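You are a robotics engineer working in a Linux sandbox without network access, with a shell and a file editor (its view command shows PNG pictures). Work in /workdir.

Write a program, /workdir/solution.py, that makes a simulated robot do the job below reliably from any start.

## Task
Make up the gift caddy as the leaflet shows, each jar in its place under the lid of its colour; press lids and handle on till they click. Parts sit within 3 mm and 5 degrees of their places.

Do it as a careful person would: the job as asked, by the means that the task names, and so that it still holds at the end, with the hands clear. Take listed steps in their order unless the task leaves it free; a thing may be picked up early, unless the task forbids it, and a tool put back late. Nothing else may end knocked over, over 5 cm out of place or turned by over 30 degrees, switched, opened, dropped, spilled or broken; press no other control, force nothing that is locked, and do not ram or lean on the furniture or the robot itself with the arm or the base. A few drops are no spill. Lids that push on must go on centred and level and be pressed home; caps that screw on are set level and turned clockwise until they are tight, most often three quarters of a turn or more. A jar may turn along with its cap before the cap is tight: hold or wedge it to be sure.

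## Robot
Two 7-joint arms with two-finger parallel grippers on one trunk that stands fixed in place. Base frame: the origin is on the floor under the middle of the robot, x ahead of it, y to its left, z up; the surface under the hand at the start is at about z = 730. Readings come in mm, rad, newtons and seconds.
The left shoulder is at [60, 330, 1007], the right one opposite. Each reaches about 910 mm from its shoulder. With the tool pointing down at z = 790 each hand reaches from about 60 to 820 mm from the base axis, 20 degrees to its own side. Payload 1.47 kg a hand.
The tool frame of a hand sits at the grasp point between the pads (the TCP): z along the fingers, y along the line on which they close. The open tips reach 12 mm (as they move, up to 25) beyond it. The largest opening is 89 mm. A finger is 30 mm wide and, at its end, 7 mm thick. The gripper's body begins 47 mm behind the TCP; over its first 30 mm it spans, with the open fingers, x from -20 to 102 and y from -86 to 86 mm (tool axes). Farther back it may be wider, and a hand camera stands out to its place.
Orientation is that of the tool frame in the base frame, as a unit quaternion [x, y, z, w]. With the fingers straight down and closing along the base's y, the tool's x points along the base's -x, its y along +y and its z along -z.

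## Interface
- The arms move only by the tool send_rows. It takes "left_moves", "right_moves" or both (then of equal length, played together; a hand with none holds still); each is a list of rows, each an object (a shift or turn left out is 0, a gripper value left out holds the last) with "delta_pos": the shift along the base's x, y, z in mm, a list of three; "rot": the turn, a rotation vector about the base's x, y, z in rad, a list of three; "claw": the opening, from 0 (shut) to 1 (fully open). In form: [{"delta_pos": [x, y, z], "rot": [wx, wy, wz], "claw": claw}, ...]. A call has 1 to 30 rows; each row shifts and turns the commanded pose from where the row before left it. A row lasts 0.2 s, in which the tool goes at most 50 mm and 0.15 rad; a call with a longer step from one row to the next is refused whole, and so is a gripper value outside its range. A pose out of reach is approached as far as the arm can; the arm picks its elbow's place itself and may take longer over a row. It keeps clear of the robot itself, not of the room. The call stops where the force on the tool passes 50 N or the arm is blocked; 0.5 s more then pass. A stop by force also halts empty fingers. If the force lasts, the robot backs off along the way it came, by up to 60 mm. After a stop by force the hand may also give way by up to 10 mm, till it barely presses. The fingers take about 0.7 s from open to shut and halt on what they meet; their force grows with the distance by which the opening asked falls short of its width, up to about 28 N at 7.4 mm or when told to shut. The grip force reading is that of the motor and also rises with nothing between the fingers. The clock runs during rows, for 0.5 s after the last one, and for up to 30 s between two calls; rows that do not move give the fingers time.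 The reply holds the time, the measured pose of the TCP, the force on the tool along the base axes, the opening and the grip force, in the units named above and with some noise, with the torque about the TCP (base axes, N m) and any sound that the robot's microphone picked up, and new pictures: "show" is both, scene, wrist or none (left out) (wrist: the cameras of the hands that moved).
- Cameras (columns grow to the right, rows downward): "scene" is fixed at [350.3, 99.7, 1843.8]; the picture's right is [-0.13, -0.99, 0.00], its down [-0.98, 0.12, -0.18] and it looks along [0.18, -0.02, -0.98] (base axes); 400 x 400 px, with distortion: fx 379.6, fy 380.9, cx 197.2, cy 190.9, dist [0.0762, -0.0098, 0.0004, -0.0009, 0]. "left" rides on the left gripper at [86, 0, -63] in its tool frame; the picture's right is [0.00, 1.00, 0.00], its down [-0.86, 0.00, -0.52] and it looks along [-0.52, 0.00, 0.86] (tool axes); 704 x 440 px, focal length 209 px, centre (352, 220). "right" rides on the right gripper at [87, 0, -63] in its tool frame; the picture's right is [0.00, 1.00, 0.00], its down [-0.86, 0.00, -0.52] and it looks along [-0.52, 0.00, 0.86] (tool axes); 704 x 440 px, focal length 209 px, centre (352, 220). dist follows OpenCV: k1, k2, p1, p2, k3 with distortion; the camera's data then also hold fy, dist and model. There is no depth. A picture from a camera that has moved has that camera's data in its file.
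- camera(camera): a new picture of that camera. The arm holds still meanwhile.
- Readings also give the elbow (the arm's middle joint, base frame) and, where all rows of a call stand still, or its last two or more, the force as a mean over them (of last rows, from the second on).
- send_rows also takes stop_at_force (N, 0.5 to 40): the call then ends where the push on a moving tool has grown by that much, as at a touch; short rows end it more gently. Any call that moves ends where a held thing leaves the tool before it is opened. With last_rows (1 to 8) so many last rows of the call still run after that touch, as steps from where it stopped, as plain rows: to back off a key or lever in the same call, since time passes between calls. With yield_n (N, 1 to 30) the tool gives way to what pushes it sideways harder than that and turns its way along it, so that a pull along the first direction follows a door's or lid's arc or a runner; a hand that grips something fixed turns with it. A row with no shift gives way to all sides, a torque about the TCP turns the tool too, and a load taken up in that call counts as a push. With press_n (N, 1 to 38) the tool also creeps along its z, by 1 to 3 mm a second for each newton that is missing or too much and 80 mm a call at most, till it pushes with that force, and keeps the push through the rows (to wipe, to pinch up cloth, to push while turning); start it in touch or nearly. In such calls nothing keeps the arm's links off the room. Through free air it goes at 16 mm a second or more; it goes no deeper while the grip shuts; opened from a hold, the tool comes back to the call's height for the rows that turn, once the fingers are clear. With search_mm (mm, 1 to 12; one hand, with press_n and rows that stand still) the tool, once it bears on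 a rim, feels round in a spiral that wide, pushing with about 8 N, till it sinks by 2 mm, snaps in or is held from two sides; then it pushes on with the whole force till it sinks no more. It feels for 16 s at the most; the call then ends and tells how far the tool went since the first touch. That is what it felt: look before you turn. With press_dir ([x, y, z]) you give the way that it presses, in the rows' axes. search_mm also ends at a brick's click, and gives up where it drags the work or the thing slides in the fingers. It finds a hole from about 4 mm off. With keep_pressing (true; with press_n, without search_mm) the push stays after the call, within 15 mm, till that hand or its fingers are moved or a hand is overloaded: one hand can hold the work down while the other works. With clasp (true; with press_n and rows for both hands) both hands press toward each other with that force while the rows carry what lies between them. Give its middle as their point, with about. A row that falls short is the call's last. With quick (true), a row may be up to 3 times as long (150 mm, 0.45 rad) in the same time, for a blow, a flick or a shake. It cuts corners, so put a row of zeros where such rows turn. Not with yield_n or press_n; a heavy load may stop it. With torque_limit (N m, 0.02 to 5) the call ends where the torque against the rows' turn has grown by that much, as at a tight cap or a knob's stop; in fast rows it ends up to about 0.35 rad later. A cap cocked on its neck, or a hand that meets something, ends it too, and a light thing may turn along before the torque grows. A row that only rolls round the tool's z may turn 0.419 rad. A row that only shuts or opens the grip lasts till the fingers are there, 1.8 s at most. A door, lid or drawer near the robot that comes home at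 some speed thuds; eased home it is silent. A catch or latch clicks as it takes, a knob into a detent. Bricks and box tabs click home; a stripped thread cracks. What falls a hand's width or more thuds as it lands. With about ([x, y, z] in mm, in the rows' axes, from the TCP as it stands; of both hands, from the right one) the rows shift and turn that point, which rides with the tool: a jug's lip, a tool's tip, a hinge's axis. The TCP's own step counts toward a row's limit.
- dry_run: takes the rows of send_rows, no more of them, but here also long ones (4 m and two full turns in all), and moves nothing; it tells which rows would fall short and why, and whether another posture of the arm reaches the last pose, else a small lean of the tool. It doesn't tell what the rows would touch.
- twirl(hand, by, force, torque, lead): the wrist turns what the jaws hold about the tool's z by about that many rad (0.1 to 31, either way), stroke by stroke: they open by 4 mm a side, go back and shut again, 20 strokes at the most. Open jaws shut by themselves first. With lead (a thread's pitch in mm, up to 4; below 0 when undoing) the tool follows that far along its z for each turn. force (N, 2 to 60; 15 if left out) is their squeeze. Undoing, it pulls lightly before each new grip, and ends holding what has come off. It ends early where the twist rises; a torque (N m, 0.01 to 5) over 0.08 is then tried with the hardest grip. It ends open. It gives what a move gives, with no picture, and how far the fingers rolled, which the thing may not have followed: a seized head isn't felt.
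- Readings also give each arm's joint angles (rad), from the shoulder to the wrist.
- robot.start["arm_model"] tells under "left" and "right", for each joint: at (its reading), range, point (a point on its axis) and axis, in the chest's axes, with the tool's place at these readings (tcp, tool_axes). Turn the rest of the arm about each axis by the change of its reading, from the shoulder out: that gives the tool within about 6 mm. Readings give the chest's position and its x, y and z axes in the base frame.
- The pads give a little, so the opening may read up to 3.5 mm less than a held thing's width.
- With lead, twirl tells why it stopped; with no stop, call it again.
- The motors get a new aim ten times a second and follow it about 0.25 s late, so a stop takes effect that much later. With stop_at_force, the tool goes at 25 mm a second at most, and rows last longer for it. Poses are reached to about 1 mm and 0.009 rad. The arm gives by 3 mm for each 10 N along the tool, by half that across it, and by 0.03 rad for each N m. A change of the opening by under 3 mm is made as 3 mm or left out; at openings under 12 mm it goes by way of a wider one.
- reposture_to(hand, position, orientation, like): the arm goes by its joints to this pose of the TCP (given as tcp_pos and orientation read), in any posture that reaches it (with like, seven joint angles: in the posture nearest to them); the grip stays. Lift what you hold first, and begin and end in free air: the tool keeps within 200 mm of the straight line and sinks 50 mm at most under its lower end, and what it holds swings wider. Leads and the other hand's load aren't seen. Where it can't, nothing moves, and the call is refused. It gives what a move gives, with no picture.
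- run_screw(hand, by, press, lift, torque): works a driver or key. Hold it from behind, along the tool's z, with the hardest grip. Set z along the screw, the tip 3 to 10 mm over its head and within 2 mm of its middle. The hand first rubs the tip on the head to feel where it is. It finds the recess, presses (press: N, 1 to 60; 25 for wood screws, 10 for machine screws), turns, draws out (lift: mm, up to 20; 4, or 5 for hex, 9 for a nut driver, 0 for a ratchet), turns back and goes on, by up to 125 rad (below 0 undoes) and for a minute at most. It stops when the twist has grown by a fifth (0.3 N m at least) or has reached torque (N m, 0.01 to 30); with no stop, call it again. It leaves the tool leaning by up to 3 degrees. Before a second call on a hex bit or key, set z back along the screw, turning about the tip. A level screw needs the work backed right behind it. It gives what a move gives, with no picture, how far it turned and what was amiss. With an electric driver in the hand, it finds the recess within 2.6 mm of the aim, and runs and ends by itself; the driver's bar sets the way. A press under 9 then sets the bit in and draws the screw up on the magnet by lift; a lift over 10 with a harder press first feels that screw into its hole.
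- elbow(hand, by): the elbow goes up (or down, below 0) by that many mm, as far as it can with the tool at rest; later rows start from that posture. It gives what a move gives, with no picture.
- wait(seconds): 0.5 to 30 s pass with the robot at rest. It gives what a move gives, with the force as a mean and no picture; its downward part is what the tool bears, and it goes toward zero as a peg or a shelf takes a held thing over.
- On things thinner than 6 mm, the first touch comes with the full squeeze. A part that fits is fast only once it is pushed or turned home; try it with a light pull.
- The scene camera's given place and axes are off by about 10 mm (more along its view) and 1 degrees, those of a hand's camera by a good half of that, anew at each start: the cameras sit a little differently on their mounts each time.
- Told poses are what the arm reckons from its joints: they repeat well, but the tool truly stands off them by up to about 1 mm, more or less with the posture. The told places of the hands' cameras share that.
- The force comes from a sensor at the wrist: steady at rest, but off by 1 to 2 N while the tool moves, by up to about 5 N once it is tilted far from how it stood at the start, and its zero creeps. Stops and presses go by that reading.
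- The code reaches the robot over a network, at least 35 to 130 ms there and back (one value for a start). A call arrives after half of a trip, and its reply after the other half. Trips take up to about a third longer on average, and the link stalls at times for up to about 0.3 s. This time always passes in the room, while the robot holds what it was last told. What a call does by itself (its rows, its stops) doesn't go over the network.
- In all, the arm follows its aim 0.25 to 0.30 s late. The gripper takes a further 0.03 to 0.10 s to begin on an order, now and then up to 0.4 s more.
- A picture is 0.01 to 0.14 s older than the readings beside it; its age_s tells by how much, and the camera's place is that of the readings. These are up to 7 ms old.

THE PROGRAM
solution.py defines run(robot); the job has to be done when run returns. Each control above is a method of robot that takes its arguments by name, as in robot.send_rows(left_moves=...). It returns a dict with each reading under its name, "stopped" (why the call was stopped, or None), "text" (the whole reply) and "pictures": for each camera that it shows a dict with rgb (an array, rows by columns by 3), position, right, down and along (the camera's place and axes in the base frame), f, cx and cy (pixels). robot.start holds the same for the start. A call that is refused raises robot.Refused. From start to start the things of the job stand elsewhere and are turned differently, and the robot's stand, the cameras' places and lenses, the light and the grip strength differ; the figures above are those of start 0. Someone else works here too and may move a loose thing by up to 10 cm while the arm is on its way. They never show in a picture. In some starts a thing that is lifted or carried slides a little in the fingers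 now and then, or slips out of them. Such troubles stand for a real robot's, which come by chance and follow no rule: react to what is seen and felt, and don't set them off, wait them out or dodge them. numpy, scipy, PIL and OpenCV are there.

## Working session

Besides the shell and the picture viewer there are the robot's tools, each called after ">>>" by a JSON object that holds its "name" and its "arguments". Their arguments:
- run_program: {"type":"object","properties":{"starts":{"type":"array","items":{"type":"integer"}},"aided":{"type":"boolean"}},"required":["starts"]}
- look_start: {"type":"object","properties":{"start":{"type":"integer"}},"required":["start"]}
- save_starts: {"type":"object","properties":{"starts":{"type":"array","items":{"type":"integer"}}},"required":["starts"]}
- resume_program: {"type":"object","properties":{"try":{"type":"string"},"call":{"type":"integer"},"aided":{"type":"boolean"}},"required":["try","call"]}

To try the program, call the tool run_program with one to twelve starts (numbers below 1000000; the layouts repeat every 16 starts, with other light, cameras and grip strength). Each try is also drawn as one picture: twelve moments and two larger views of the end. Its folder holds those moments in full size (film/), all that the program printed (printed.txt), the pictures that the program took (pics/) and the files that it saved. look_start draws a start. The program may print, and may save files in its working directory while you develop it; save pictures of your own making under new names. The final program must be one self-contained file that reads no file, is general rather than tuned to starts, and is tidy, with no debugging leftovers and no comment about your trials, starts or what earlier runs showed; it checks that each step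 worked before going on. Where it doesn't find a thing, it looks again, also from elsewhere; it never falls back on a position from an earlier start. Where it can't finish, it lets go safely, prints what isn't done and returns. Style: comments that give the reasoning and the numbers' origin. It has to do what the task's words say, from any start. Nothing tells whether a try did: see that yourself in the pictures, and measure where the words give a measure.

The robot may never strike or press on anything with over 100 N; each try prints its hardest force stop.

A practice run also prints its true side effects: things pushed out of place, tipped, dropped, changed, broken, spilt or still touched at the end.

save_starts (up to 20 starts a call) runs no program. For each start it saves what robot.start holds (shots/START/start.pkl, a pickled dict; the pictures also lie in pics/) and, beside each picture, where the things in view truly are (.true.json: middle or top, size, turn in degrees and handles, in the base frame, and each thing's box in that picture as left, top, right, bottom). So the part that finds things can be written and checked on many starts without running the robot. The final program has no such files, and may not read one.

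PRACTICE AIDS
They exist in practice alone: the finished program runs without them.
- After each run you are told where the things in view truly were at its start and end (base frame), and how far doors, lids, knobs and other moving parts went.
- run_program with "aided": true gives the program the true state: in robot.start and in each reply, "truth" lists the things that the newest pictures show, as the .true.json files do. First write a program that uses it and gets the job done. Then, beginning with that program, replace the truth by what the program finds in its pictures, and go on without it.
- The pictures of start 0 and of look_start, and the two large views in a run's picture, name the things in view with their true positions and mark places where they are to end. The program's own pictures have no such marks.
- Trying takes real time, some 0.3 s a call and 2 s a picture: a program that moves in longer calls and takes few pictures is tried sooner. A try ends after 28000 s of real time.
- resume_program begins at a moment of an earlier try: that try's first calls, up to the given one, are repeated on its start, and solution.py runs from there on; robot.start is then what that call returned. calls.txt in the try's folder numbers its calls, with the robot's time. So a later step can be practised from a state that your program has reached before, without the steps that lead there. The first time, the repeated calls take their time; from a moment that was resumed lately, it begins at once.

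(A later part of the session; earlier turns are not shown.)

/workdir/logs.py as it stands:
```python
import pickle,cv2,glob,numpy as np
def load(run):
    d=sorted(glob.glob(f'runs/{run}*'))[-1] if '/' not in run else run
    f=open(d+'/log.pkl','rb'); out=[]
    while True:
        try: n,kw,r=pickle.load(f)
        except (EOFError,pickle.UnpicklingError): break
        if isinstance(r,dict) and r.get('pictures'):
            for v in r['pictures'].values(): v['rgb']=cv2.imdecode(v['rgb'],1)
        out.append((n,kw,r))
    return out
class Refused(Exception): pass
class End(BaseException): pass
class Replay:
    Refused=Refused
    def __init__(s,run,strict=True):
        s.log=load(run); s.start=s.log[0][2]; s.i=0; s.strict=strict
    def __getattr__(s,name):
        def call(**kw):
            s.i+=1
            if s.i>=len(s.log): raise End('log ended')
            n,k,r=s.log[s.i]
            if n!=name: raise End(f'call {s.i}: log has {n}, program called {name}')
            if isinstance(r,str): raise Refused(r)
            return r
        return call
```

>>> {"name": "run_program", "arguments": {"starts": [32,33,36,37], "aided": true}}

```text
start 32: the program ran to its end; ended at 1592 s after 696 calls; force stops 0; side effects: none; picture: runs/026_start32/film.png
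truly, at the start (base frame, mm): gift caddy middle [716.0, 80.0, 753.0], turned -90.0 degrees; long divider middle [590.0, 80.0, 754.0], turned -90.0 degrees; short divider middle [510.0, 80.0, 754.0], turned -90.0 degrees; short divider middle [550.0, 80.0, 754.0], turned -90.0 degrees; red cracker jar middle [742.0, 268.0, 765.0], turned 173.0 degrees; yellow cracker jar middle [538.0, 293.0, 765.0], turned -156.0 degrees; green cracker jar middle [659.0, 391.0, 765.0], turned 43.0 degrees; pink cracker jar middle [633.0, 262.0, 765.0], turned 178.0 degrees; blue cracker jar middle [431.0, 234.0, 765.0], turned -166.0 degrees; orange cracker jar middle [491.0, 425.0, 765.0], turned -156.0 degrees; gift card middle [810.0, 325.0, 768.0], turned -90.0 degrees; red jar lid middle [449.0, -240.0, 737.0], turned -152.0 degrees; yellow jar lid middle [844.0, -209.0, 737.0], turned 31.0 degrees; green jar lid middle [594.0, -104.0, 737.0], turned -96.0 degrees; pink jar lid middle [408.0, -28.0, 737.0], turned 45.0 degrees; blue jar lid middle [723.0, -121.0, 737.0], turned -73.0 degrees
truly, at the end (base frame, mm): gift caddy middle [713.0, 80.0, 753.0], turned -90.0 degrees; long divider middle [716.0, 79.0, 756.0], turned -90.0 degrees; short divider middle [716.0, 44.0, 756.0], turned 0.0 degrees; short divider middle [716.0, 116.0, 756.0], turned -1.0 degrees; red cracker jar middle [753.0, 152.0, 771.0], turned 113.0 degrees; yellow cracker jar middle [753.0, 80.0, 771.0], turned -79.0 degrees; green cracker jar middle [754.0, 9.0, 771.0], turned 154.0 degrees; pink cracker jar middle [681.0, 152.0, 771.0], turned 85.0 degrees; blue cracker jar middle [681.0, 81.0, 771.0], turned 77.0 degrees; orange cracker jar middle [681.0, 8.0, 771.0], turned -124.0 degrees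; gift card middle [810.0, 325.0, 768.0], turned -90.0 degrees; red jar lid middle [753.0, 152.0, 803.0], turned -151.0 degrees; yellow jar lid middle [753.0, 80.0, 803.0], turned 90.0 degrees; green jar lid middle [754.0, 9.0, 803.0], turned -74.0 degrees; pink jar lid middle [681.0, 152.0, 803.0], turned 31.0 degrees; orange jar lid middle [681.0, 8.0, 803.0], turned 154.0 degrees
696 t1592 cpu 322

start 33: the program ran to its end; ended at 1688 s after 688 calls; force stops 0; side effects: none; picture: runs/026_start33/film.png
truly, at the start (base frame, mm): gift caddy middle [732.0, 98.0, 753.0], turned -100.0 degrees; long divider middle [590.0, 80.0, 754.0], turned -90.0 degrees; short divider middle [510.0, 80.0, 754.0], turned -90.0 degrees; short divider middle [550.0, 80.0, 754.0], turned -90.0 degrees; red cracker jar middle [879.0, 427.0, 765.0], turned 43.0 degrees; yellow cracker jar middle [732.0, 437.0, 765.0], turned -165.0 degrees; green cracker jar middle [565.0, 259.0, 765.0], turned -34.0 degrees; pink cracker jar middle [427.0, 251.0, 765.0], turned 176.0 degrees; blue cracker jar middle [623.0, 368.0, 765.0], turned 138.0 degrees; orange cracker jar middle [523.0, 385.0, 765.0], turned -31.0 degrees; gift card middle [810.0, 325.0, 768.0], turned -90.0 degrees; red jar lid middle [464.0, -176.0, 737.0], turned -158.0 degrees; yellow jar lid middle [583.0, -216.0, 737.0], turned 41.0 degrees; green jar lid middle [423.0, 170.0, 737.0], turned -13.0 degrees; pink jar lid middle [442.0, 78.0, 737.0], turned -85.0 degrees; blue jar lid middle [622.0, -111.0, 737.0], turned 149.0 degrees
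truly, at the end (base frame, mm): gift caddy middle [730.0, 102.0, 753.0], turned -99.0 degrees; long divider middle [734.0, 101.0, 756.0], turned -100.0 degrees; short divider middle [729.0, 66.0, 756.0], turned -9.0 degrees; short divider middle [740.0, 136.0, 756.0], turned -10.0 degrees; red cracker jar middle [783.0, 166.0, 771.0], turned 15.0 degrees; green cracker jar middle [759.0, 24.0, 771.0], turned -60.0 degrees; pink cracker jar middle [711.0, 177.0, 771.0], turned 41.0 degrees; blue cracker jar middle [699.0, 106.0, 771.0], turned -41.0 degrees; orange cracker jar middle [687.0, 36.0, 771.0], turned -12.0 degrees; gift card middle [808.0, 325.0, 768.0], turned -90.0 degrees; red jar lid middle [783.0, 166.0, 803.0], turned 144.0 degrees; yellow jar lid middle [583.0, -216.0, 737.0], turned 41.0 degrees; green jar lid middle [759.0, 24.0, 803.0], turned -12.0 degrees; pink jar lid middle [711.0, 177.0, 803.0], turned -69.0 degrees; blue jar lid middle [699.0, 106.0, 803.0], turned 151.0 degrees; orange jar lid middle [687.0, 36.0, 803.0], turned -28.0 degrees
688 t1688 cpu 408

start 36: the program ran to its end; ended at 1681 s after 747 calls; force stops 0; side effects: none; picture: runs/026_start36/film.png
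truly, at the start (base frame, mm): gift caddy middle [720.0, 28.0, 753.0], turned -90.0 degrees; long divider middle [590.0, 30.0, 754.0], turned -90.0 degrees; short divider middle [510.0, 30.0, 754.0], turned -90.0 degrees; short divider middle [550.0, 30.0, 754.0], turned -90.0 degrees; red cracker jar middle [747.0, 245.0, 765.0], turned 90.0 degrees; yellow cracker jar middle [650.0, 224.0, 765.0], turned -166.0 degrees; green cracker jar middle [694.0, 361.0, 765.0], turned 23.0 degrees; pink cracker jar middle [420.0, 126.0, 765.0], turned -140.0 degrees; blue cracker jar middle [603.0, 333.0, 765.0], turned 117.0 degrees; orange cracker jar middle [457.0, 234.0, 765.0], turned 142.0 degrees; gift card middle [810.0, 275.0, 768.0], turned -90.0 degrees; red jar lid middle [429.0, 14.0, 737.0], turned 160.0 degrees; yellow jar lid middle [760.0, -206.0, 737.0], turned -22.0 degrees; green jar lid middle [516.0, -142.0, 737.0], turned -119.0 degrees; pink jar lid middle [341.0, -133.0, 737.0], turned -175.0 degrees; blue jar lid middle [672.0, -172.0, 737.0], turned 78.0 degrees
truly, at the end (base frame, mm): gift caddy middle [716.0, 29.0, 753.0], turned -90.0 degrees; long divider middle [720.0, 29.0, 756.0], turned -90.0 degrees; short divider middle [720.0, -7.0, 756.0], turned 180.0 degrees; short divider middle [721.0, 65.0, 756.0], turned -1.0 degrees; red cracker jar middle [756.0, 102.0, 771.0], turned 109.0 degrees; yellow cracker jar middle [757.0, 31.0, 771.0], turned 91.0 degrees; green cracker jar middle [756.0, -43.0, 771.0], turned -26.0 degrees; pink cracker jar middle [684.0, 101.0, 771.0], turned -104.0 degrees; blue cracker jar middle [684.0, 28.0, 771.0], turned -177.0 degrees; orange cracker jar middle [684.0, -43.0, 771.0], turned -165.0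 degrees; gift card middle [808.0, 321.0, 767.0], turned -90.0 degrees; red jar lid middle [756.0, 102.0, 803.0], turned 89.0 degrees; yellow jar lid middle [757.0, 31.0, 803.0], turned 8.0 degrees; green jar lid middle [756.0, -43.0, 803.0], turned -143.0 degrees; pink jar lid middle [684.0, 101.0, 803.0], turned -170.0 degrees; blue jar lid middle [684.0, 28.0, 803.0], turned -174.0 degrees
747 t1680 cpu 259

start 37: the program ran to its end; ended at 1378 s after 608 calls; force stops 0; side effects: none; picture: runs/026_start37/film.png
truly, at the start (base frame, mm): gift caddy middle [716.0, 76.0, 753.0], turned -89.0 degrees; long divider middle [590.0, 80.0, 754.0], turned -90.0 degrees; short divider middle [510.0, 80.0, 754.0], turned -90.0 degrees; short divider middle [550.0, 80.0, 754.0], turned -90.0 degrees; red cracker jar middle [858.0, 431.0, 765.0], turned -74.0 degrees; yellow cracker jar middle [725.0, 421.0, 765.0], turned -144.0 degrees; green cracker jar middle [386.0, 355.0, 765.0], turned -164.0 degrees; pink cracker jar middle [629.0, 298.0, 765.0], turned -15.0 degrees; blue cracker jar middle [539.0, 262.0, 765.0], turned 118.0 degrees; orange cracker jar middle [520.0, 437.0, 765.0], turned -63.0 degrees; gift card middle [810.0, 325.0, 768.0], turned -90.0 degrees; red jar lid middle [408.0, -163.0, 737.0], turned -160.0 degrees; yellow jar lid middle [433.0, 27.0, 737.0], turned 90.0 degrees; green jar lid middle [694.0, -107.0, 737.0], turned 178.0 degrees; pink jar lid middle [592.0, -122.0, 737.0], turned -103.0 degrees; blue jar lid middle [874.0, -142.0, 737.0], turned 26.0 degrees
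truly, at the end (base frame, mm): gift caddy middle [714.0, 78.0, 753.0], turned -89.0 degrees; long divider middle [718.0, 77.0, 756.0], turned -89.0 degrees; short divider middle [719.0, 42.0, 756.0], turned 1.0 degrees; short divider middle [718.0, 113.0, 756.0], turned 1.0 degrees; red cracker jar middle [866.0, 521.0, 757.0], turned -84.0 degrees; yellow cracker jar middle [754.0, 79.0, 771.0], turned -72.0 degrees; green cracker jar middle [755.0, 7.0, 771.0], turned 70.0 degrees; pink cracker jar middle [680.0, 149.0, 771.0], turned -70.0 degrees; blue cracker jar middle [681.0, 78.0, 771.0], turned 84.0 degrees; orange cracker jar middle [682.0, 5.0, 771.0], turned -101.0 degrees; gift card middle [808.0, 325.0, 768.0], turned -90.0 degrees; red jar lid middle [408.0, -163.0, 737.0], turned -160.0 degrees; yellow jar lid middle [754.0, 79.0, 803.0], turned 141.0 degrees; green jar lid middle [755.0, 7.0, 803.0], turned -164.0 degrees; pink jar lid middle [680.0, 149.0, 803.0], turned -100.0 degrees; blue jar lid middle [681.0, 78.0, 803.0], turned 64.0 degrees
608 t1378 cpu 269
```

```bash
cd /workdir && python tl.py 026; python ev.py 026
```

```text
026_start32 
  105:SLIP red jar; F90(724,260); 118:aside red ja
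  163:SLIP yellow jar; F90(517,283); 170:aside yellow
  219:SLIP green jar; F90(655,390); 230:aside green 
  278:SLIP pink jar; F90(624,269); 291:aside pink j
  338:SLIP blue jar; F90(547,207)
  384:SLIP orange jar; F91(550,234)
  451:SLIP red lid; F0(480,-185)
  486:SLIP yellow lid; F0(844,-203)
  523:SLIP green lid; F0(629,-94)
  567:SLIP pink lid; F0(453,13)
  601:SLIP blue lid; F101(887,165)ERR224; 656:no hand can set blue lid upright; FAIL!
  665:SLIP orange lid; F0(603,-100) | 696 t1592 cpu 322
026_start33 
  102:SLIP red jar; F29(833,309)
  130:SLIP yellow jar; F0(576,-407); 175:yellow jar moved; F0(575,-405); 223:yellow jar moved; F72(889,-15); 266:no hand can set yellow jar upright; FAIL!
  274:SLIP green jar; F90(599,272); 287:aside green 
  333:SLIP pink jar; F90(640,205); 340:aside pink j
  386:SLIP blue jar; F90(624,355); 397:aside blue j
  442:SLIP orange jar; F90(562,227)
  489:SLIP red lid; F15(537,-75); 501:red lid moved; F0(601,-59)
  544:SLIP green lid; F0(428,164)
  578:SLIP pink lid; F0(450,90)
  610:SLIP blue lid; F0(631,-70)
  644:SLIP orange lid; F0(516,-27) | 688 t1688 cpu 408
026_start36 
  105:SLIP red jar; F90(764,174); 118:drag; F90(720,197); 130:aside red ja
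  176:SLIP yellow jar; F90(732,276); 191:aside yellow
  239:SLIP green jar; F90(707,349); 250:aside green 
  273:SLIP green jar; F90(552,248)
  322:SLIP pink jar; F90(491,127); 337:aside pink j
  386:SLIP blue jar; F90(623,308)
  433:SLIP orange jar; F0(454,227)
  469:SLIP red lid; F15(486,66); 491:red lid caught on jar's rim; 499:red lid caught on jar's rim
  532:SLIP yellow lid; F0(757,-197)
  565:SLIP green lid; F0(644,-122); 585:green lid caught on jar's rim
  613:SLIP pink lid; F0(426,-54)
  654:SLIP blue lid; F180(582,-138); 689:blue lid caught on jar's rim
  716:SLIP orange lid; F0(656,-208) | 747 t1680 cpu 259
026_start37 
  105:SLIP red jar; F90(831,521); 114:no hand can set red jar upright; FAIL!
  122:SLIP yellow jar; F90(784,294)
  168:SLIP green jar; F90(408,299); 183:aside green 
  231:SLIP pink jar; F90(591,250); 244:aside pink j
  289:SLIP blue jar; F90(602,268)
  334:SLIP orange jar; F107(580,140)
  379:SLIP yellow lid; F3(553,87)
  456:SLIP green lid; F0(696,-104)
  496:SLIP pink lid; F0(601,-110)
  534:SLIP blue lid; F0(853,-143)
  577:SLIP orange lid; F0(690,-161) | 608 t1378 cpu 269
026_start32 15 gifc[171.5 245.3   0. ] blul[ 385.  -133.9  -66. ] 
026_start33 15 gifc[116.7 231.9   0. ] yell[-135.4 -336.8  -66. ] 
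026_start36 15 yelj[1.  1.8 0. ] gifc[166.5 292.4  -1. ] yell[1.  1.8 0. ] 
026_start37 15 redj[119.7 368.3 -14. ] gifc[172.8 245.4   0. ] redl[-350.1 -307.6  -66. ] 
```

```bash
cd /workdir && grep -n "" runs/026_start33/dbg.txt | awk -F: '{ $1=""; print }' | awk '$1>=124 && $1<=268' | cut -c1-170; cat tmp/truthtrack.py; python tmp/truthtrack.py 026_start33 'yellow cracker' | tail -12
```

```text
 126   272   fit yellow jar  0.54 [ 0.  -0.1  0. ] [ 0.  0.  0.]  ERR [ 0.1  0.5  0. ]
 128   277   gripped 53.1 [-0.2 -0.  -0.2] [-0.3  0.1  0.1]
 129   279    [heard] thud
 130   280    DROPPED yellow jar 5 78.3
 130   280 TROUBLE the yellow jar slipped out of the fingers
 130   280 find again yellow jar
 135   289   in cell [ 701.   111.1  736. ] 0.25  ERR [-370.  -344.9   15. ]
 135   289   in cell [ 693.1  112.9  806. ] 0.32  ERR [-377.9 -343.1   15. ]
 135   289   scores [ 925.4  196.   811.1] [ 100.   99.   99.   98.   93.   93.]
 135   289   scores [ 847.5  420.4  863.4] [ 100.   97.   97.   97.   94.   93.]
 135   289   scores [ 709.5   95.7  820.4] [ 100.   98.   95.   94.   93.   92.]
 135   289   candidate yellow jar [ 700.3   98.5  817.9] [ 0.   0.9 -0.3] 0.33  ERR [-369.1 -324.7   49.9]
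 135   289   candidate yellow jar [ 704.4  180.5  787.7] [-0.  -0.9  0.3] 0.35  ERR [-368.3 -308.3   43.8]
 135   289   candidate yellow jar [ 688.8  192.7  798.6] [ 0.2 -0.9  0.5] 0.43  ERR [-375.7 -293.    59.8]
 135   289   merits yellow jar [-0.44]  ERR [-375.7 -293.    59.8]
 149   321   candidate yellow jar [ 584.5 -200.   730. ] [ 0.  0.  1.] 0.18
 149   321   candidate yellow jar [ 575.9 -379.4  730. ] [ 0.  0.  1.] 0.43
 149   321   candidate yellow jar [ 576.  -406.9  730. ] [ 0.  0.  1.] 0.51
 149   321   scores [ 743.1   61.2  713.5] [ 100.  100.  100.  100.   99.   99.]
 149   321   candidate yellow jar [ 746.8   38.5  730. ] [ 0.  0.  1.] 0.22
 149   321   candidate yellow jar [ 754.   33.  800.] [-0. -0. -1.] 0.23
 149   321   scores [ 743.   108.9  709. ] [ 100.  100.   99.   99.   99.   99.]
 149   321   scores [889.9 -14.9 763. ] [ 100.  100.  100.  100.  100.  100.]
 149   321   candidate yellow jar [889.9 -14.9 763. ] [ 0.6  0.7  0.4] 0.0
 149   321   candidate yellow jar [ 940.2   45.7  801.1] [-0.6 -0.7 -0.4] 0.0
 149   321   candidate yellow jar [889.7 -15.5 763.6] [ 0.6  0.7  0.4] 0.0
 149   321   candidate yellow jar [ 941.    44.4  801.6] [-0.6 -0.7 -0.4] 0.0
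 149   321   candidate yellow jar [889.2 -15.9 763.5] [ 0.6  0.7  0.4] 0.0
 149   321   candidate yellow jar [ 941.7   43.6  800.2] [-0.6 -0.7 -0.4] 0.0
 149   321   candidate yellow jar [ 941.7   44.   800.3] [-0.6 -0.7 -0.4] 0.0
 149   321   candidate yellow jar [889.6 -15.5 762.8] [ 0.6  0.7  0.4] 0.0
 149   321   candidate yellow jar [889.4 -16.7 764.6] [ 0.6  0.7  0.4] 0.0
 149   321   candidate yellow jar [ 941.1   44.4  800. ] [-0.6 -0.7 -0.4] 0.0
 149   321   candidate yellow jar [889.2 -15.3 764. ] [ 0.6  0.7  0.4] 0.0
 149   321   candidate yellow jar [ 940.8   43.8  802.8] [-0.6 -0.7 -0.4] 0.0
 149   321   merits yellow jar [0.24, 0.3]
 156   354   candidate yellow jar [ 585.2 -408.3  730. ] [ 0.  0.  1.] 0.12
 156   354   scores [ 467.6 -495.1  791.7] [ 100.   99.   95.   92.   91.   85.]
 156   354   candidate yellow jar [ 466.9 -496.6  791.3] [ 0.5 -0.  -0.9] 0.08
 156   354   candidate yellow jar [ 467.  -497.2  791.8] [ 0.4 -0.1 -0.9] 0.1
 156   354   candidate yellow jar [ 466.4 -495.   793. ] [ 0.4 -0.1 -0.9] 0.09
 156   354   candidate yellow jar [ 463.3 -495.   790.4] [ 0.5 -0.1 -0.8] 0.09
 156   354   candidate yellow jar [ 463.5 -493.9  788.8] [ 0.5 -0.2 -0.8] 0.08
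 156   354   scores [ 502.8 -558.2  719.4] [ 100.  100.  100.   99.   98.   93.]
 156   354   candidate yellow jar [ 466.6 -530.7  793.4] [ 0.5 -0.3 -0.8] 0.09
 156   354   candidate yellow jar [ 466.5 -530.5  793.7] [ 0.4 -0.3 -0.8] 0.09
 156   354   candidate yellow jar [ 467.  -531.9  789.9] [ 0.4 -0.3 -0.8] 0.09
 156   354   candidate yellow jar [ 466.5 -530.7  793.6] [ 0.4 -0.3 -0.8] 0.08
 156   354   candidate yellow jar [ 466.8 -532.8  790.3] [ 0.4 -0.3 -0.8] 0.08
 156   354   candidate yellow jar [ 466.1 -531.9  795.8] [ 0.4 -0.3 -0.9] 0.07
 156   354   scores [ 771.1 -396.9  822.8] [ 0.  0.  0.  0.  0.  0.]
 156   354   merits yellow jar []
 170   391   candidate yellow jar [ 579.9 -220.   730. ] [ 0.  0.  1.] 0.12
 170   391   candidate yellow jar [ 779.9  131.8  730. ] [ 0.  0.  1.] 0.29
 170   391   candidate yellow jar [ 689.    89.8  730. ] [ 0.  0.  1.] 0.2
 170   391   candidate yellow jar [ 671.7 -419.4  730. ] [ 0.  0.  1.] 0.18
 170   391   candidate yellow jar [ 697.9  152.9  730. ] [ 0.  0.  1.] 0.18
 170   391   candidate yellow jar [ 713.4  151.5  730. ] [ 0.  0.  1.] 0.25
 170   391   candidate yellow jar [ 751.3   77.6  730. ] [ 0.  0.  1.] 0.23
 170   391   candidate yellow jar [ 693.3 -436.2  730. ] [ 0.  0.  1.] 0.18
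 170   391   in cell [ 766.4   89.4  736. ] 0.19
 170   391   in cell [ 763.5   90.   806. ] 0.25
 170   391   in cell [ 751.9   20.   736. ] 0.19
 170   391   in cell [ 750.2   19.5  806. ] 0.22
 170   391   in cell [ 693.3  102.2  736. ] 0.2
 170   391   in cell [ 690.8   99.6  806. ] 0.2
 170   391   in cell [ 692.6   28.   736. ] 0.21
 170   391   in cell [ 678.9   30.3  806. ] 0.23
 170   391   scores [ 489.6 -517.6  742.4] [ 100.  100.  100.   98.   97.   95.]
 170   391   candidate yellow jar [ 560.7 -487.1  777.5] [-0.9 -0.3 -0.4] 0.19
 170   391   candidate yellow jar [ 561.4 -487.6  774.2] [-0.9 -0.4 -0.3] 0.19
 170   391   candidate yellow jar [ 486.2 -520.8  744.3] [ 0.9  0.4  0.3] 0.19
 170   391   candidate yellow jar [ 485.8 -519.5  746.2] [ 0.9  0.4  0.3] 0.22
 170   391   candidate yellow jar [ 561.4 -487.4  776.4] [-0.9 -0.4 -0.3] 0.22
 170   391   candidate yellow jar [ 485.4 -519.   747.1] [ 0.9  0.4  0.3] 0.24
 170   391   candidate yellow jar [ 561.8 -487.8  775.9] [-0.9 -0.4 -0.3] 0.24
 170   391   candidate yellow jar [ 467.3 -469.7  786.3] [ 0.7 -0.4 -0.6] 0.16
 170   391   candidate yellow jar [ 483.  -504.5  744.3] [ 0.9  0.3  0.3] 0.21
 170   391   candidate yellow jar [ 560.3 -476.1  774.6] [-0.9 -0.3 -0.3] 0.2
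 170   391   candidate yellow jar [ 493.3 -528.5  756.7] [ 0.8  0.6  0. ] 0.22
 170   391   candidate yellow jar [ 514.4 -546.9  756.7] [ 0.3  1.   0. ] 0.18
 170   391   scores [ 934.5   50.4  808.3] [ 100.   99.   99.   99.   98.   98.]
 170   391   scores [ 769.    84.8  790.5] [ 100.  100.   99.   99.   99.   98.]
 170   391   candidate yellow jar [ 757.7   95.4  730. ] [ 0.  0.  1.] 0.21
 170   391   candidate yellow jar [ 706.   121.2  756.7] [ 1.  -0.2  0. ] 0.39
 170   391   candidate yellow jar [ 728.7   97.7  756.7] [ 0.9  0.5  0. ] 0.24
 170   391   merits yellow jar []
 170   391 found yellow jar 0 [ 576. -407.  730.]
 170   391 yellow jar  right cost 22.4 tilt 46 x -11 yaw -15 -> 30 [-1.5  0.6  1.3  2.4 -2.2  0.5  1.8]
 175   428   fit yellow jar  0.12 [ 3.7 -2.6  0. ] [ 0.  0.  0.]
 175   428 TROUBLE the yellow jar has been moved
 175   428 find again yellow jar
 183   446   candidate yellow jar [ 584.1 -412.5  730. ] [ 0.  0.  1.] 0.13
 183   446   scores [ 468.3 -494.7  791.4] [ 100.   92.   90.   87.   86.   81.]
 183   446   candidate yellow jar [ 467.3 -493.5  791.8] [ 0.5 -0.1 -0.9] 0.1
 183   446   candidate yellow jar [ 467.  -496.5  791.4] [ 0.5 -0.  -0.9] 0.09
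 183   446   candidate yellow jar [ 463.5 -495.3  791.1] [ 0.5 -0.1 -0.8] 0.09
 183   446   candidate yellow jar [ 467.1 -497.8  792.5] [ 0.5 -0.1 -0.9] 0.1
 183   446   candidate yellow jar [ 463.7 -495.4  790.8] [ 0.5 -0.1 -0.8] 0.08
 183   446   scores [ 468.9 -533.9  791.4] [ 100.   99.   94.   93.   93.   91.]
 183   446   candidate yellow jar [ 466.8 -534.1  790.4] [ 0.4 -0.3 -0.9] 0.08
 183   446   candidate yellow jar [ 467.1 -533.2  790.1] [ 0.4 -0.3 -0.8] 0.09
 183   446   candidate yellow jar [ 466.4 -532.4  794.1] [ 0.4 -0.3 -0.9] 0.08
 183   446   candidate yellow jar [ 466.8 -531.4  792.3] [ 0.4 -0.3 -0.8] 0.09
 183   446   candidate yellow jar [ 466.3 -533.7  792.9] [ 0.4 -0.3 -0.9] 0.08
 183   446   candidate yellow jar [ 466.3 -531.5  794.6] [ 0.4 -0.3 -0.8] 0.08
 183   446   scores [ 727.3 -270.   849.7] [ 0.  0.  0.  0.  0.  0.]
 183   446   merits yellow jar []
 197   482   candidate yellow jar [ 579.9 -220.6  730. ] [ 0.  0.  1.] 0.12
 197   482   candidate yellow jar [ 688.5   90.4  730. ] [ 0.  0.  1.] 0.22
 197   482   candidate yellow jar [ 775.1  123.8  730. ] [ 0.  0.  1.] 0.29
 197   482   candidate yellow jar [ 713.6  148.1  730. ] [ 0.  0.  1.] 0.23
 197   482   candidate yellow jar [ 696.2  153.4  730. ] [ 0.  0.  1.] 0.21
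 197   482   candidate yellow jar [ 671.  -419.4  730. ] [ 0.  0.  1.] 0.15
 197   482   candidate yellow jar [ 766.5   72.4  730. ] [ 0.  0.  1.] 0.21
 197   482   in cell [ 766.3   87.2  736. ] 0.26
 197   482   in cell [ 763.6   90.   806. ] 0.25
 197   482   in cell [ 755.8   20.4  736. ] 0.21
 197   482   in cell [ 750.    18.5  806. ] 0.22
 197   482   in cell [ 691.8   99.9  736. ] 0.22
 197   482   in cell [ 691.4  102.5  806. ] 0.2
 197   482   in cell [ 688.6   30.2  736. ] 0.21
 197   482   in cell [ 679.3   31.3  806. ] 0.21
 197   482   scores [ 561.9 -480.2  777.3] [ 100.   97.   95.   92.   91.   89.]
 197   482   candidate yellow jar [ 560.7 -483.9  772.3] [-0.9 -0.4 -0.3] 0.22
 197   482   candidate yellow jar [ 561.  -482.5  771.4] [-0.9 -0.4 -0.3] 0.22
 197   482   candidate yellow jar [ 484.9 -516.   744.2] [ 0.9  0.4  0.3] 0.21
 197   482   candidate yellow jar [ 560.7 -474.   774.8] [-0.9 -0.3 -0.3] 0.24
 197   482   candidate yellow jar [ 482.5 -502.   747.1] [ 0.9  0.3  0.3] 0.24
 197   482   candidate yellow jar [ 481.7 -498.6  745.5] [ 0.9  0.2  0.4] 0.2
 197   482   candidate yellow jar [ 560.9 -477.1  776.4] [-0.9 -0.3 -0.3] 0.23
 197   482   candidate yellow jar [ 482.  -496.   744.3] [ 0.9  0.2  0.4] 0.21
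 197   482   candidate yellow jar [ 561.9 -482.5  777.2] [-0.9 -0.2 -0.4] 0.21
 197   482   candidate yellow jar [ 471.  -492.2  753.4] [ 1.   0.1  0.1] 0.22
 197   482   candidate yellow jar [ 557.4 -486.9  766. ] [-1.  -0.1 -0.1] 0.22
 197   482   candidate yellow jar [ 494.4 -531.7  756.7] [ 0.7  0.7  0. ] 0.22
 197   482   candidate yellow jar [ 518.7 -547.   756.7] [ 0.2  1.   0. ] 0.19
 197   482   scores [ 940.4   47.5  803.9] [ 100.  100.  100.  100.   99.   98.]
 197   482   scores [ 745.1  128.9  718.9] [ 100.  100.   99.   99.   98.   96.]
 197   482   candidate yellow jar [ 767.5   77.4  792.2] [-0.2  0.7 -0.7] 0.3
 197   482   candidate yellow jar [ 759.3   96.6  730. ] [ 0.  0.  1.] 0.25
 197   482   candidate yellow jar [ 705.9  123.4  756.7] [ 1.  -0.2  0. ] 0.37
 197   482   candidate yellow jar [ 738.2   79.9  756.7] [ 0.7  0.7  0. ] 0.22
 197   482   merits yellow jar []
 212   532   candidate yellow jar [ 584.8 -200.7  730. ] [ 0.  0.  1.] 0.21
 212   532   candidate yellow jar [ 575.4 -379.   730. ] [ 0.  0.  1.] 0.5
 212   532   candidate yellow jar [ 574.6 -404.9  730. ] [ 0.  0.  1.] 0.56
 212   532   scores [ 741.6   59.2  714.3] [ 100.  100.  100.  100.  100.  100.]
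 212   532   candidate yellow jar [ 757.9   35.8  730. ] [ 0.  0.  1.] 0.24
 212   532   candidate yellow jar [ 739.3   34.8  800. ] [-0. -0. -1.] 0.27
 212   532   scores [ 774.2  102.9  790.8] [ 100.  100.   99.   99.   99.   99.]
 212   532   scores [ 939.9   47.5  798.4] [ 100.  100.  100.  100.  100.  100.]
 212   532   candidate yellow jar [ 939.9   47.5  798.4] [-0.6 -0.7 -0.4] 0.0
 212   532   candidate yellow jar [889.2 -16.4 766.8] [ 0.6  0.7  0.4] 0.0
 212   532   candidate yellow jar [ 941.3   44.2  799.5] [-0.6 -0.7 -0.4] 0.0
 212   532   candidate yellow jar [887.3 -15.8 765.6] [ 0.6  0.7  0.4] 0.0
 212   532   candidate yellow jar [ 940.1   47.6  798.2] [-0.6 -0.7 -0.3] 0.0
 212   532   candidate yellow jar [890.  -17.9 768.9] [ 0.6  0.7  0.3] 0.0
 212   532   candidate yellow jar [886.  -16.  766.2] [ 0.6  0.7  0.4] 0.0
 212   532   candidate yellow jar [ 941.8   43.3  798.3] [-0.6 -0.7 -0.4] 0.0
 212   532   candidate yellow jar [ 941.9   43.3  798.7] [-0.6 -0.7 -0.4] 0.0
 212   532   candidate yellow jar [887.4 -16.1 764.7] [ 0.6  0.7  0.4] 0.0
 212   532   candidate yellow jar [889.5 -18.9 769.5] [ 0.6  0.7  0.3] 0.0
 212   532   candidate yellow jar [ 941.1   46.4  796.7] [-0.6 -0.7 -0.3] 0.0
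 212   532   merits yellow jar [0.27, 0.33]
 219   568   candidate yellow jar [ 586.1 -412.3  730. ] [ 0.  0.  1.] 0.1
 219   568   scores [ 468.4 -528.6  791.4] [ 100.   27.   27.   27.   24.   23.]
 219   568   candidate yellow jar [ 466.3 -530.6  791.3] [ 0.5 -0.3 -0.8] 0.08
 219   568   candidate yellow jar [ 462.2 -494.   792.2] [ 0.5 -0.1 -0.8] 0.09
 219   568   candidate yellow jar [ 462.8 -493.   789.5] [ 0.5 -0.1 -0.8] 0.1
 219   568   candidate yellow jar [ 463.2 -492.9  789.6] [ 0.5 -0.1 -0.8] 0.11
 219   568   candidate yellow jar [ 466.3 -496.8  792.3] [ 0.5 -0.1 -0.9] 0.09
 219   568   candidate yellow jar [ 466.6 -497.1  792. ] [ 0.5 -0.1 -0.9] 0.09
 219   568   scores [ 471.4 -493.6  791. ] [ 100.   97.   96.   94.   87.   85.]
 219   568   scores [ 862.6 -459.5  811.4] [ 0.  0.  0.  0.  0.  0.]
 219   568   merits yellow jar []
 219   568 found yellow jar 0 [ 575. -405.  730.]
 219   568 yellow jar  right cost 22.5 tilt 46 x -11 yaw -0 -> 30 [-0.2  0.3 -0.2  2.6 -0.5 -0.6  0.2]
 223   584   fit yellow jar  0.11 [ 5.1 -4.5  0. ] [ 0.  0. -0.]
 223   584 TROUBLE the yellow jar has been moved
 223   584 find again yellow jar
 230   600   candidate yellow jar [ 583.  -412.2  730. ] [ 0.  0.  1.] 0.13
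 230   600   scores [ 466.4 -495.4  791.1] [ 100.  100.   97.   93.   90.   86.]
 230   600   candidate yellow jar [ 466.4 -494.8  791.8] [ 0.5 -0.2 -0.9] 0.1
 230   600   candidate yellow jar [ 466.5 -496.4  792.2] [ 0.5 -0.1 -0.9] 0.1
 230   600   candidate yellow jar [ 466.3 -497.   792.7] [ 0.5 -0.1 -0.9] 0.09
 230   600   candidate yellow jar [ 466.2 -498.1  793.6] [ 0.5 -0.  -0.9] 0.1
 230   600   candidate yellow jar [ 466.4 -495.1  792.6] [ 0.5 -0.2 -0.9] 0.1
 230   600   candidate yellow jar [ 466.6 -497.4  793.2] [ 0.5 -0.1 -0.9] 0.09
 230   600   scores [ 503.  -557.9  722. ] [ 100.   99.   97.   95.   95.   95.]
 230   600   candidate yellow jar [ 465.2 -530.3  797.1] [ 0.4 -0.3 -0.8] 0.07
 230   600   candidate yellow jar [ 465.1 -530.5  799. ] [ 0.4 -0.3 -0.9] 0.07
 230   600   candidate yellow jar [ 466.4 -534.6  795.7] [ 0.5 -0.3 -0.8] 0.06
 230   600   candidate yellow jar [ 465.7 -532.9  796.6] [ 0.5 -0.3 -0.8] 0.07
 230   600   candidate yellow jar [ 465.3 -530.8  799.6] [ 0.4 -0.3 -0.9] 0.07
 230   600   candidate yellow jar [ 465.2 -531.5  798.6] [ 0.4 -0.3 -0.9] 0.08
 230   600   scores [ 753.  -619.7  822.9] [ 0.  0.  0.  0.  0.  0.]
 230   600   merits yellow jar []
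 244   636   candidate yellow jar [ 580.  -220.7  730. ] [ 0.  0.  1.] 0.12
 244   636   candidate yellow jar [ 772.8  125.   730. ] [ 0.  0.  1.] 0.27
 244   636   candidate yellow jar [ 688.2   88.4  730. ] [ 0.  0.  1.] 0.21
 244   636   candidate yellow jar [ 713.8  148.   730. ] [ 0.  0.  1.] 0.25
 244   636   candidate yellow jar [ 671.3 -419.3  730. ] [ 0.  0.  1.] 0.17
 244   636   candidate yellow jar [ 755.2   76.1  730. ] [ 0.  0.  1.] 0.22
 244   636   candidate yellow jar [ 738.5 -426.4  730. ] [ 0.  0.  1.] 0.17
 244   636   in cell [ 765.3   93.1  736. ] 0.23
 244   636   in cell [ 762.6   91.2  806. ] 0.23
 244   636   in cell [ 754.3   16.4  736. ] 0.19
 244   636   in cell [ 750.    18.6  806. ] 0.23
 244   636   in cell [ 693.6  103.8  736. ] 0.21
 244   636   in cell [ 690.7  100.1  806. ] 0.19
 244   636   in cell [ 688.7   30.3  736. ] 0.2
 244   636   in cell [ 679.2   31.2  806. ] 0.22
 244   636   scores [ 561.7 -472.4  777.1] [ 100.  100.  100.   99.   99.   96.]
 244   636   candidate yellow jar [ 560.  -473.5  776.2] [-0.9 -0.3 -0.3] 0.21
 244   636   candidate yellow jar [ 483.1 -504.7  743.9] [ 0.8  0.4  0.4] 0.24
 244   636   candidate yellow jar [ 557.9 -472.7  777.6] [-0.9 -0.3 -0.4] 0.21
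 244   636   candidate yellow jar [ 482.4 -500.7  743.7] [ 0.9  0.3  0.4] 0.2
 244   636   candidate yellow jar [ 559.8 -477.4  777.3] [-0.9 -0.3 -0.4] 0.2
 244   636   candidate yellow jar [ 483.2 -505.3  743.7] [ 0.8  0.4  0.4] 0.23
 244   636   candidate yellow jar [ 557.3 -471.8  775.6] [-0.8 -0.4 -0.4] 0.22
 244   636   candidate yellow jar [ 560.9 -475.5  774.4] [-0.9 -0.3 -0.3] 0.23
 244   636   candidate yellow jar [ 482.1 -500.9  746.6] [ 0.9  0.3  0.3] 0.21
 244   636   candidate yellow jar [ 561.8 -487.8  776.3] [-0.9 -0.4 -0.3] 0.2
 244   636   candidate yellow jar [ 486.  -521.1  748. ] [ 0.9  0.4  0.3] 0.2
 244   636   candidate yellow jar [ 531.8 -491.2  800. ] [-0. -0. -1.] 0.18
 244   636   candidate yellow jar [ 484.8 -506.7  756.7] [ 0.9  0.5  0. ] 0.19
 244   636   candidate yellow jar [ 513.6 -529.4  756.7] [ 0.3  1.   0. ] 0.17
 244   636   scores [ 938.1   47.6  809.1] [ 100.   99.   98.   97.   97.   97.]
 244   636   scores [ 551.4 -487.3  779.6] [ 100.   97.   91.   62.   57.   54.]
 244   636   candidate yellow jar [ 556.4 -491.   777. ] [-0.5 -0.7 -0.5] 0.15
 244   636   candidate yellow jar [ 549.4 -478.5  781. ] [-0.4 -0.8 -0.4] 0.17
 244   636   candidate yellow jar [ 518.2 -552.4  745.7] [ 0.4  0.8  0.4] 0.16
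 244   636   candidate yellow jar [ 552.3 -487.5  776.5] [-0.4 -0.8 -0.4] 0.16
 244   636   candidate yellow jar [ 503.8 -544.   756.7] [ 0.7  0.8  0. ] 0.2
 244   636   merits yellow jar []
 259   688   candidate yellow jar [ 584.2 -200.2  730. ] [ 0.  0.  1.] 0.17
 259   688   candidate yellow jar [ 569.4 -378.9  730. ] [ 0.  0.  1.] 0.47
 259   688   candidate yellow jar [ 574.9 -408.   730. ] [ 0.  0.  1.] 0.39
 259   688   scores [ 741.3   61.2  713.5] [ 100.  100.  100.   99.   99.   99.]
 259   688   candidate yellow jar [ 746.   38.  730.] [ 0.  0.  1.] 0.25
 259   688   candidate yellow jar [ 743.1   39.7  800. ] [-0. -0. -1.] 0.23
 259   688   scores [ 773.6  102.7  790.8] [ 100.   99.   99.   99.   99.   99.]
 259   688   scores [888.1 -14.9 765.1] [ 100.  100.  100.  100.   99.   99.]
 259   688   candidate yellow jar [888.1 -14.9 765.1] [ 0.6  0.7  0.4] 0.0
 259   688   candidate yellow jar [ 940.9   45.9  799.2] [-0.6 -0.7 -0.4] 0.0
 259   688   candidate yellow jar [ 940.7   46.4  800.4] [-0.6 -0.7 -0.4] 0.0
 259   688   candidate yellow jar [889.7 -15.8 765.8] [ 0.6  0.7  0.4] 0.0
 259   688   candidate yellow jar [886.3 -15.8 766.5] [ 0.6  0.7  0.4] 0.0
 259   688   candidate yellow jar [ 942.3   43.5  798.1] [-0.6 -0.7 -0.4] 0.0
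 259   688   candidate yellow jar [ 940.4   47.8  798.8] [-0.6 -0.7 -0.3] 0.0
 259   688   candidate yellow jar [890.8 -17.6 768.5] [ 0.6  0.7  0.3] 0.0
 259   688   candidate yellow jar [ 941.2   45.8  798.7] [-0.6 -0.7 -0.4] 0.0
 259   688   candidate yellow jar [888.3 -16.6 767.5] [ 0.6  0.7  0.4] 0.0
 259   688   candidate yellow jar [889.  -15.1 769.5] [ 0.6  0.7  0.3] 0.73
 259   688   candidate yellow jar [ 944.6   46.4  797.3] [-0.6 -0.7 -0.3] 0.73
 259   688   merits yellow jar [0.26, 0.34, 0.34]
 266   720   candidate yellow jar [ 712.9   94.   730. ] [ 0.  0.  1.] 0.26
 266   720   candidate yellow jar [ 704.8   44.   730. ] [ 0.  0.  1.] 0.31
 266   720   scores [ 902.    69.   762.2] [ 100.   99.   99.   98.   98.   98.]
 266   720   scores [ 966.   211.   882.3] [ 100.   98.   95.   83.   83.   82.]
 266   720   scores [ 899.2  279.9  794.9] [ 100.  100.  100.  100.  100.   99.]
 266   720   merits yellow jar []
 266   720 found yellow jar 72 [889. -15. 770.]
 266   720 TROUBLE no hand can set the yellow jar upright
 266   720 RESULT FAIL yellow jar no hand can set the yellow jar upright
 267   732 green jar  left cost 18.3 tilt 22 x -2 yaw -15 -> -30 [ 0.1  0.1  0.1  2.4  0.2  0.2 -0.3]
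import sys; sys.path.insert(0,'.')
import logs,glob
d=sorted(glob.glob(f'runs/{sys.argv[1]}*'))[-1]; L=logs.load(d); last=None
for i,(n,kw,r) in enumerate(L):
    if isinstance(r,dict):
        for t in r.get('truth') or []:
            if sys.argv[2] in t['name']:
                s=(t['centre'],t['yaw'],t.get('tilt'))
                if s!=last: print(i,round(r['t']),*s); last=s
0 0 [732.0, 437.0, 765.0] -165.0 0
129 279 [838.0, 479.0, 757.0] -5.0 90
130 280 [971.0, 466.0, 757.0] -5.0 90
131 282 [1071.0, 456.0, 756.0] 175.0 90
```

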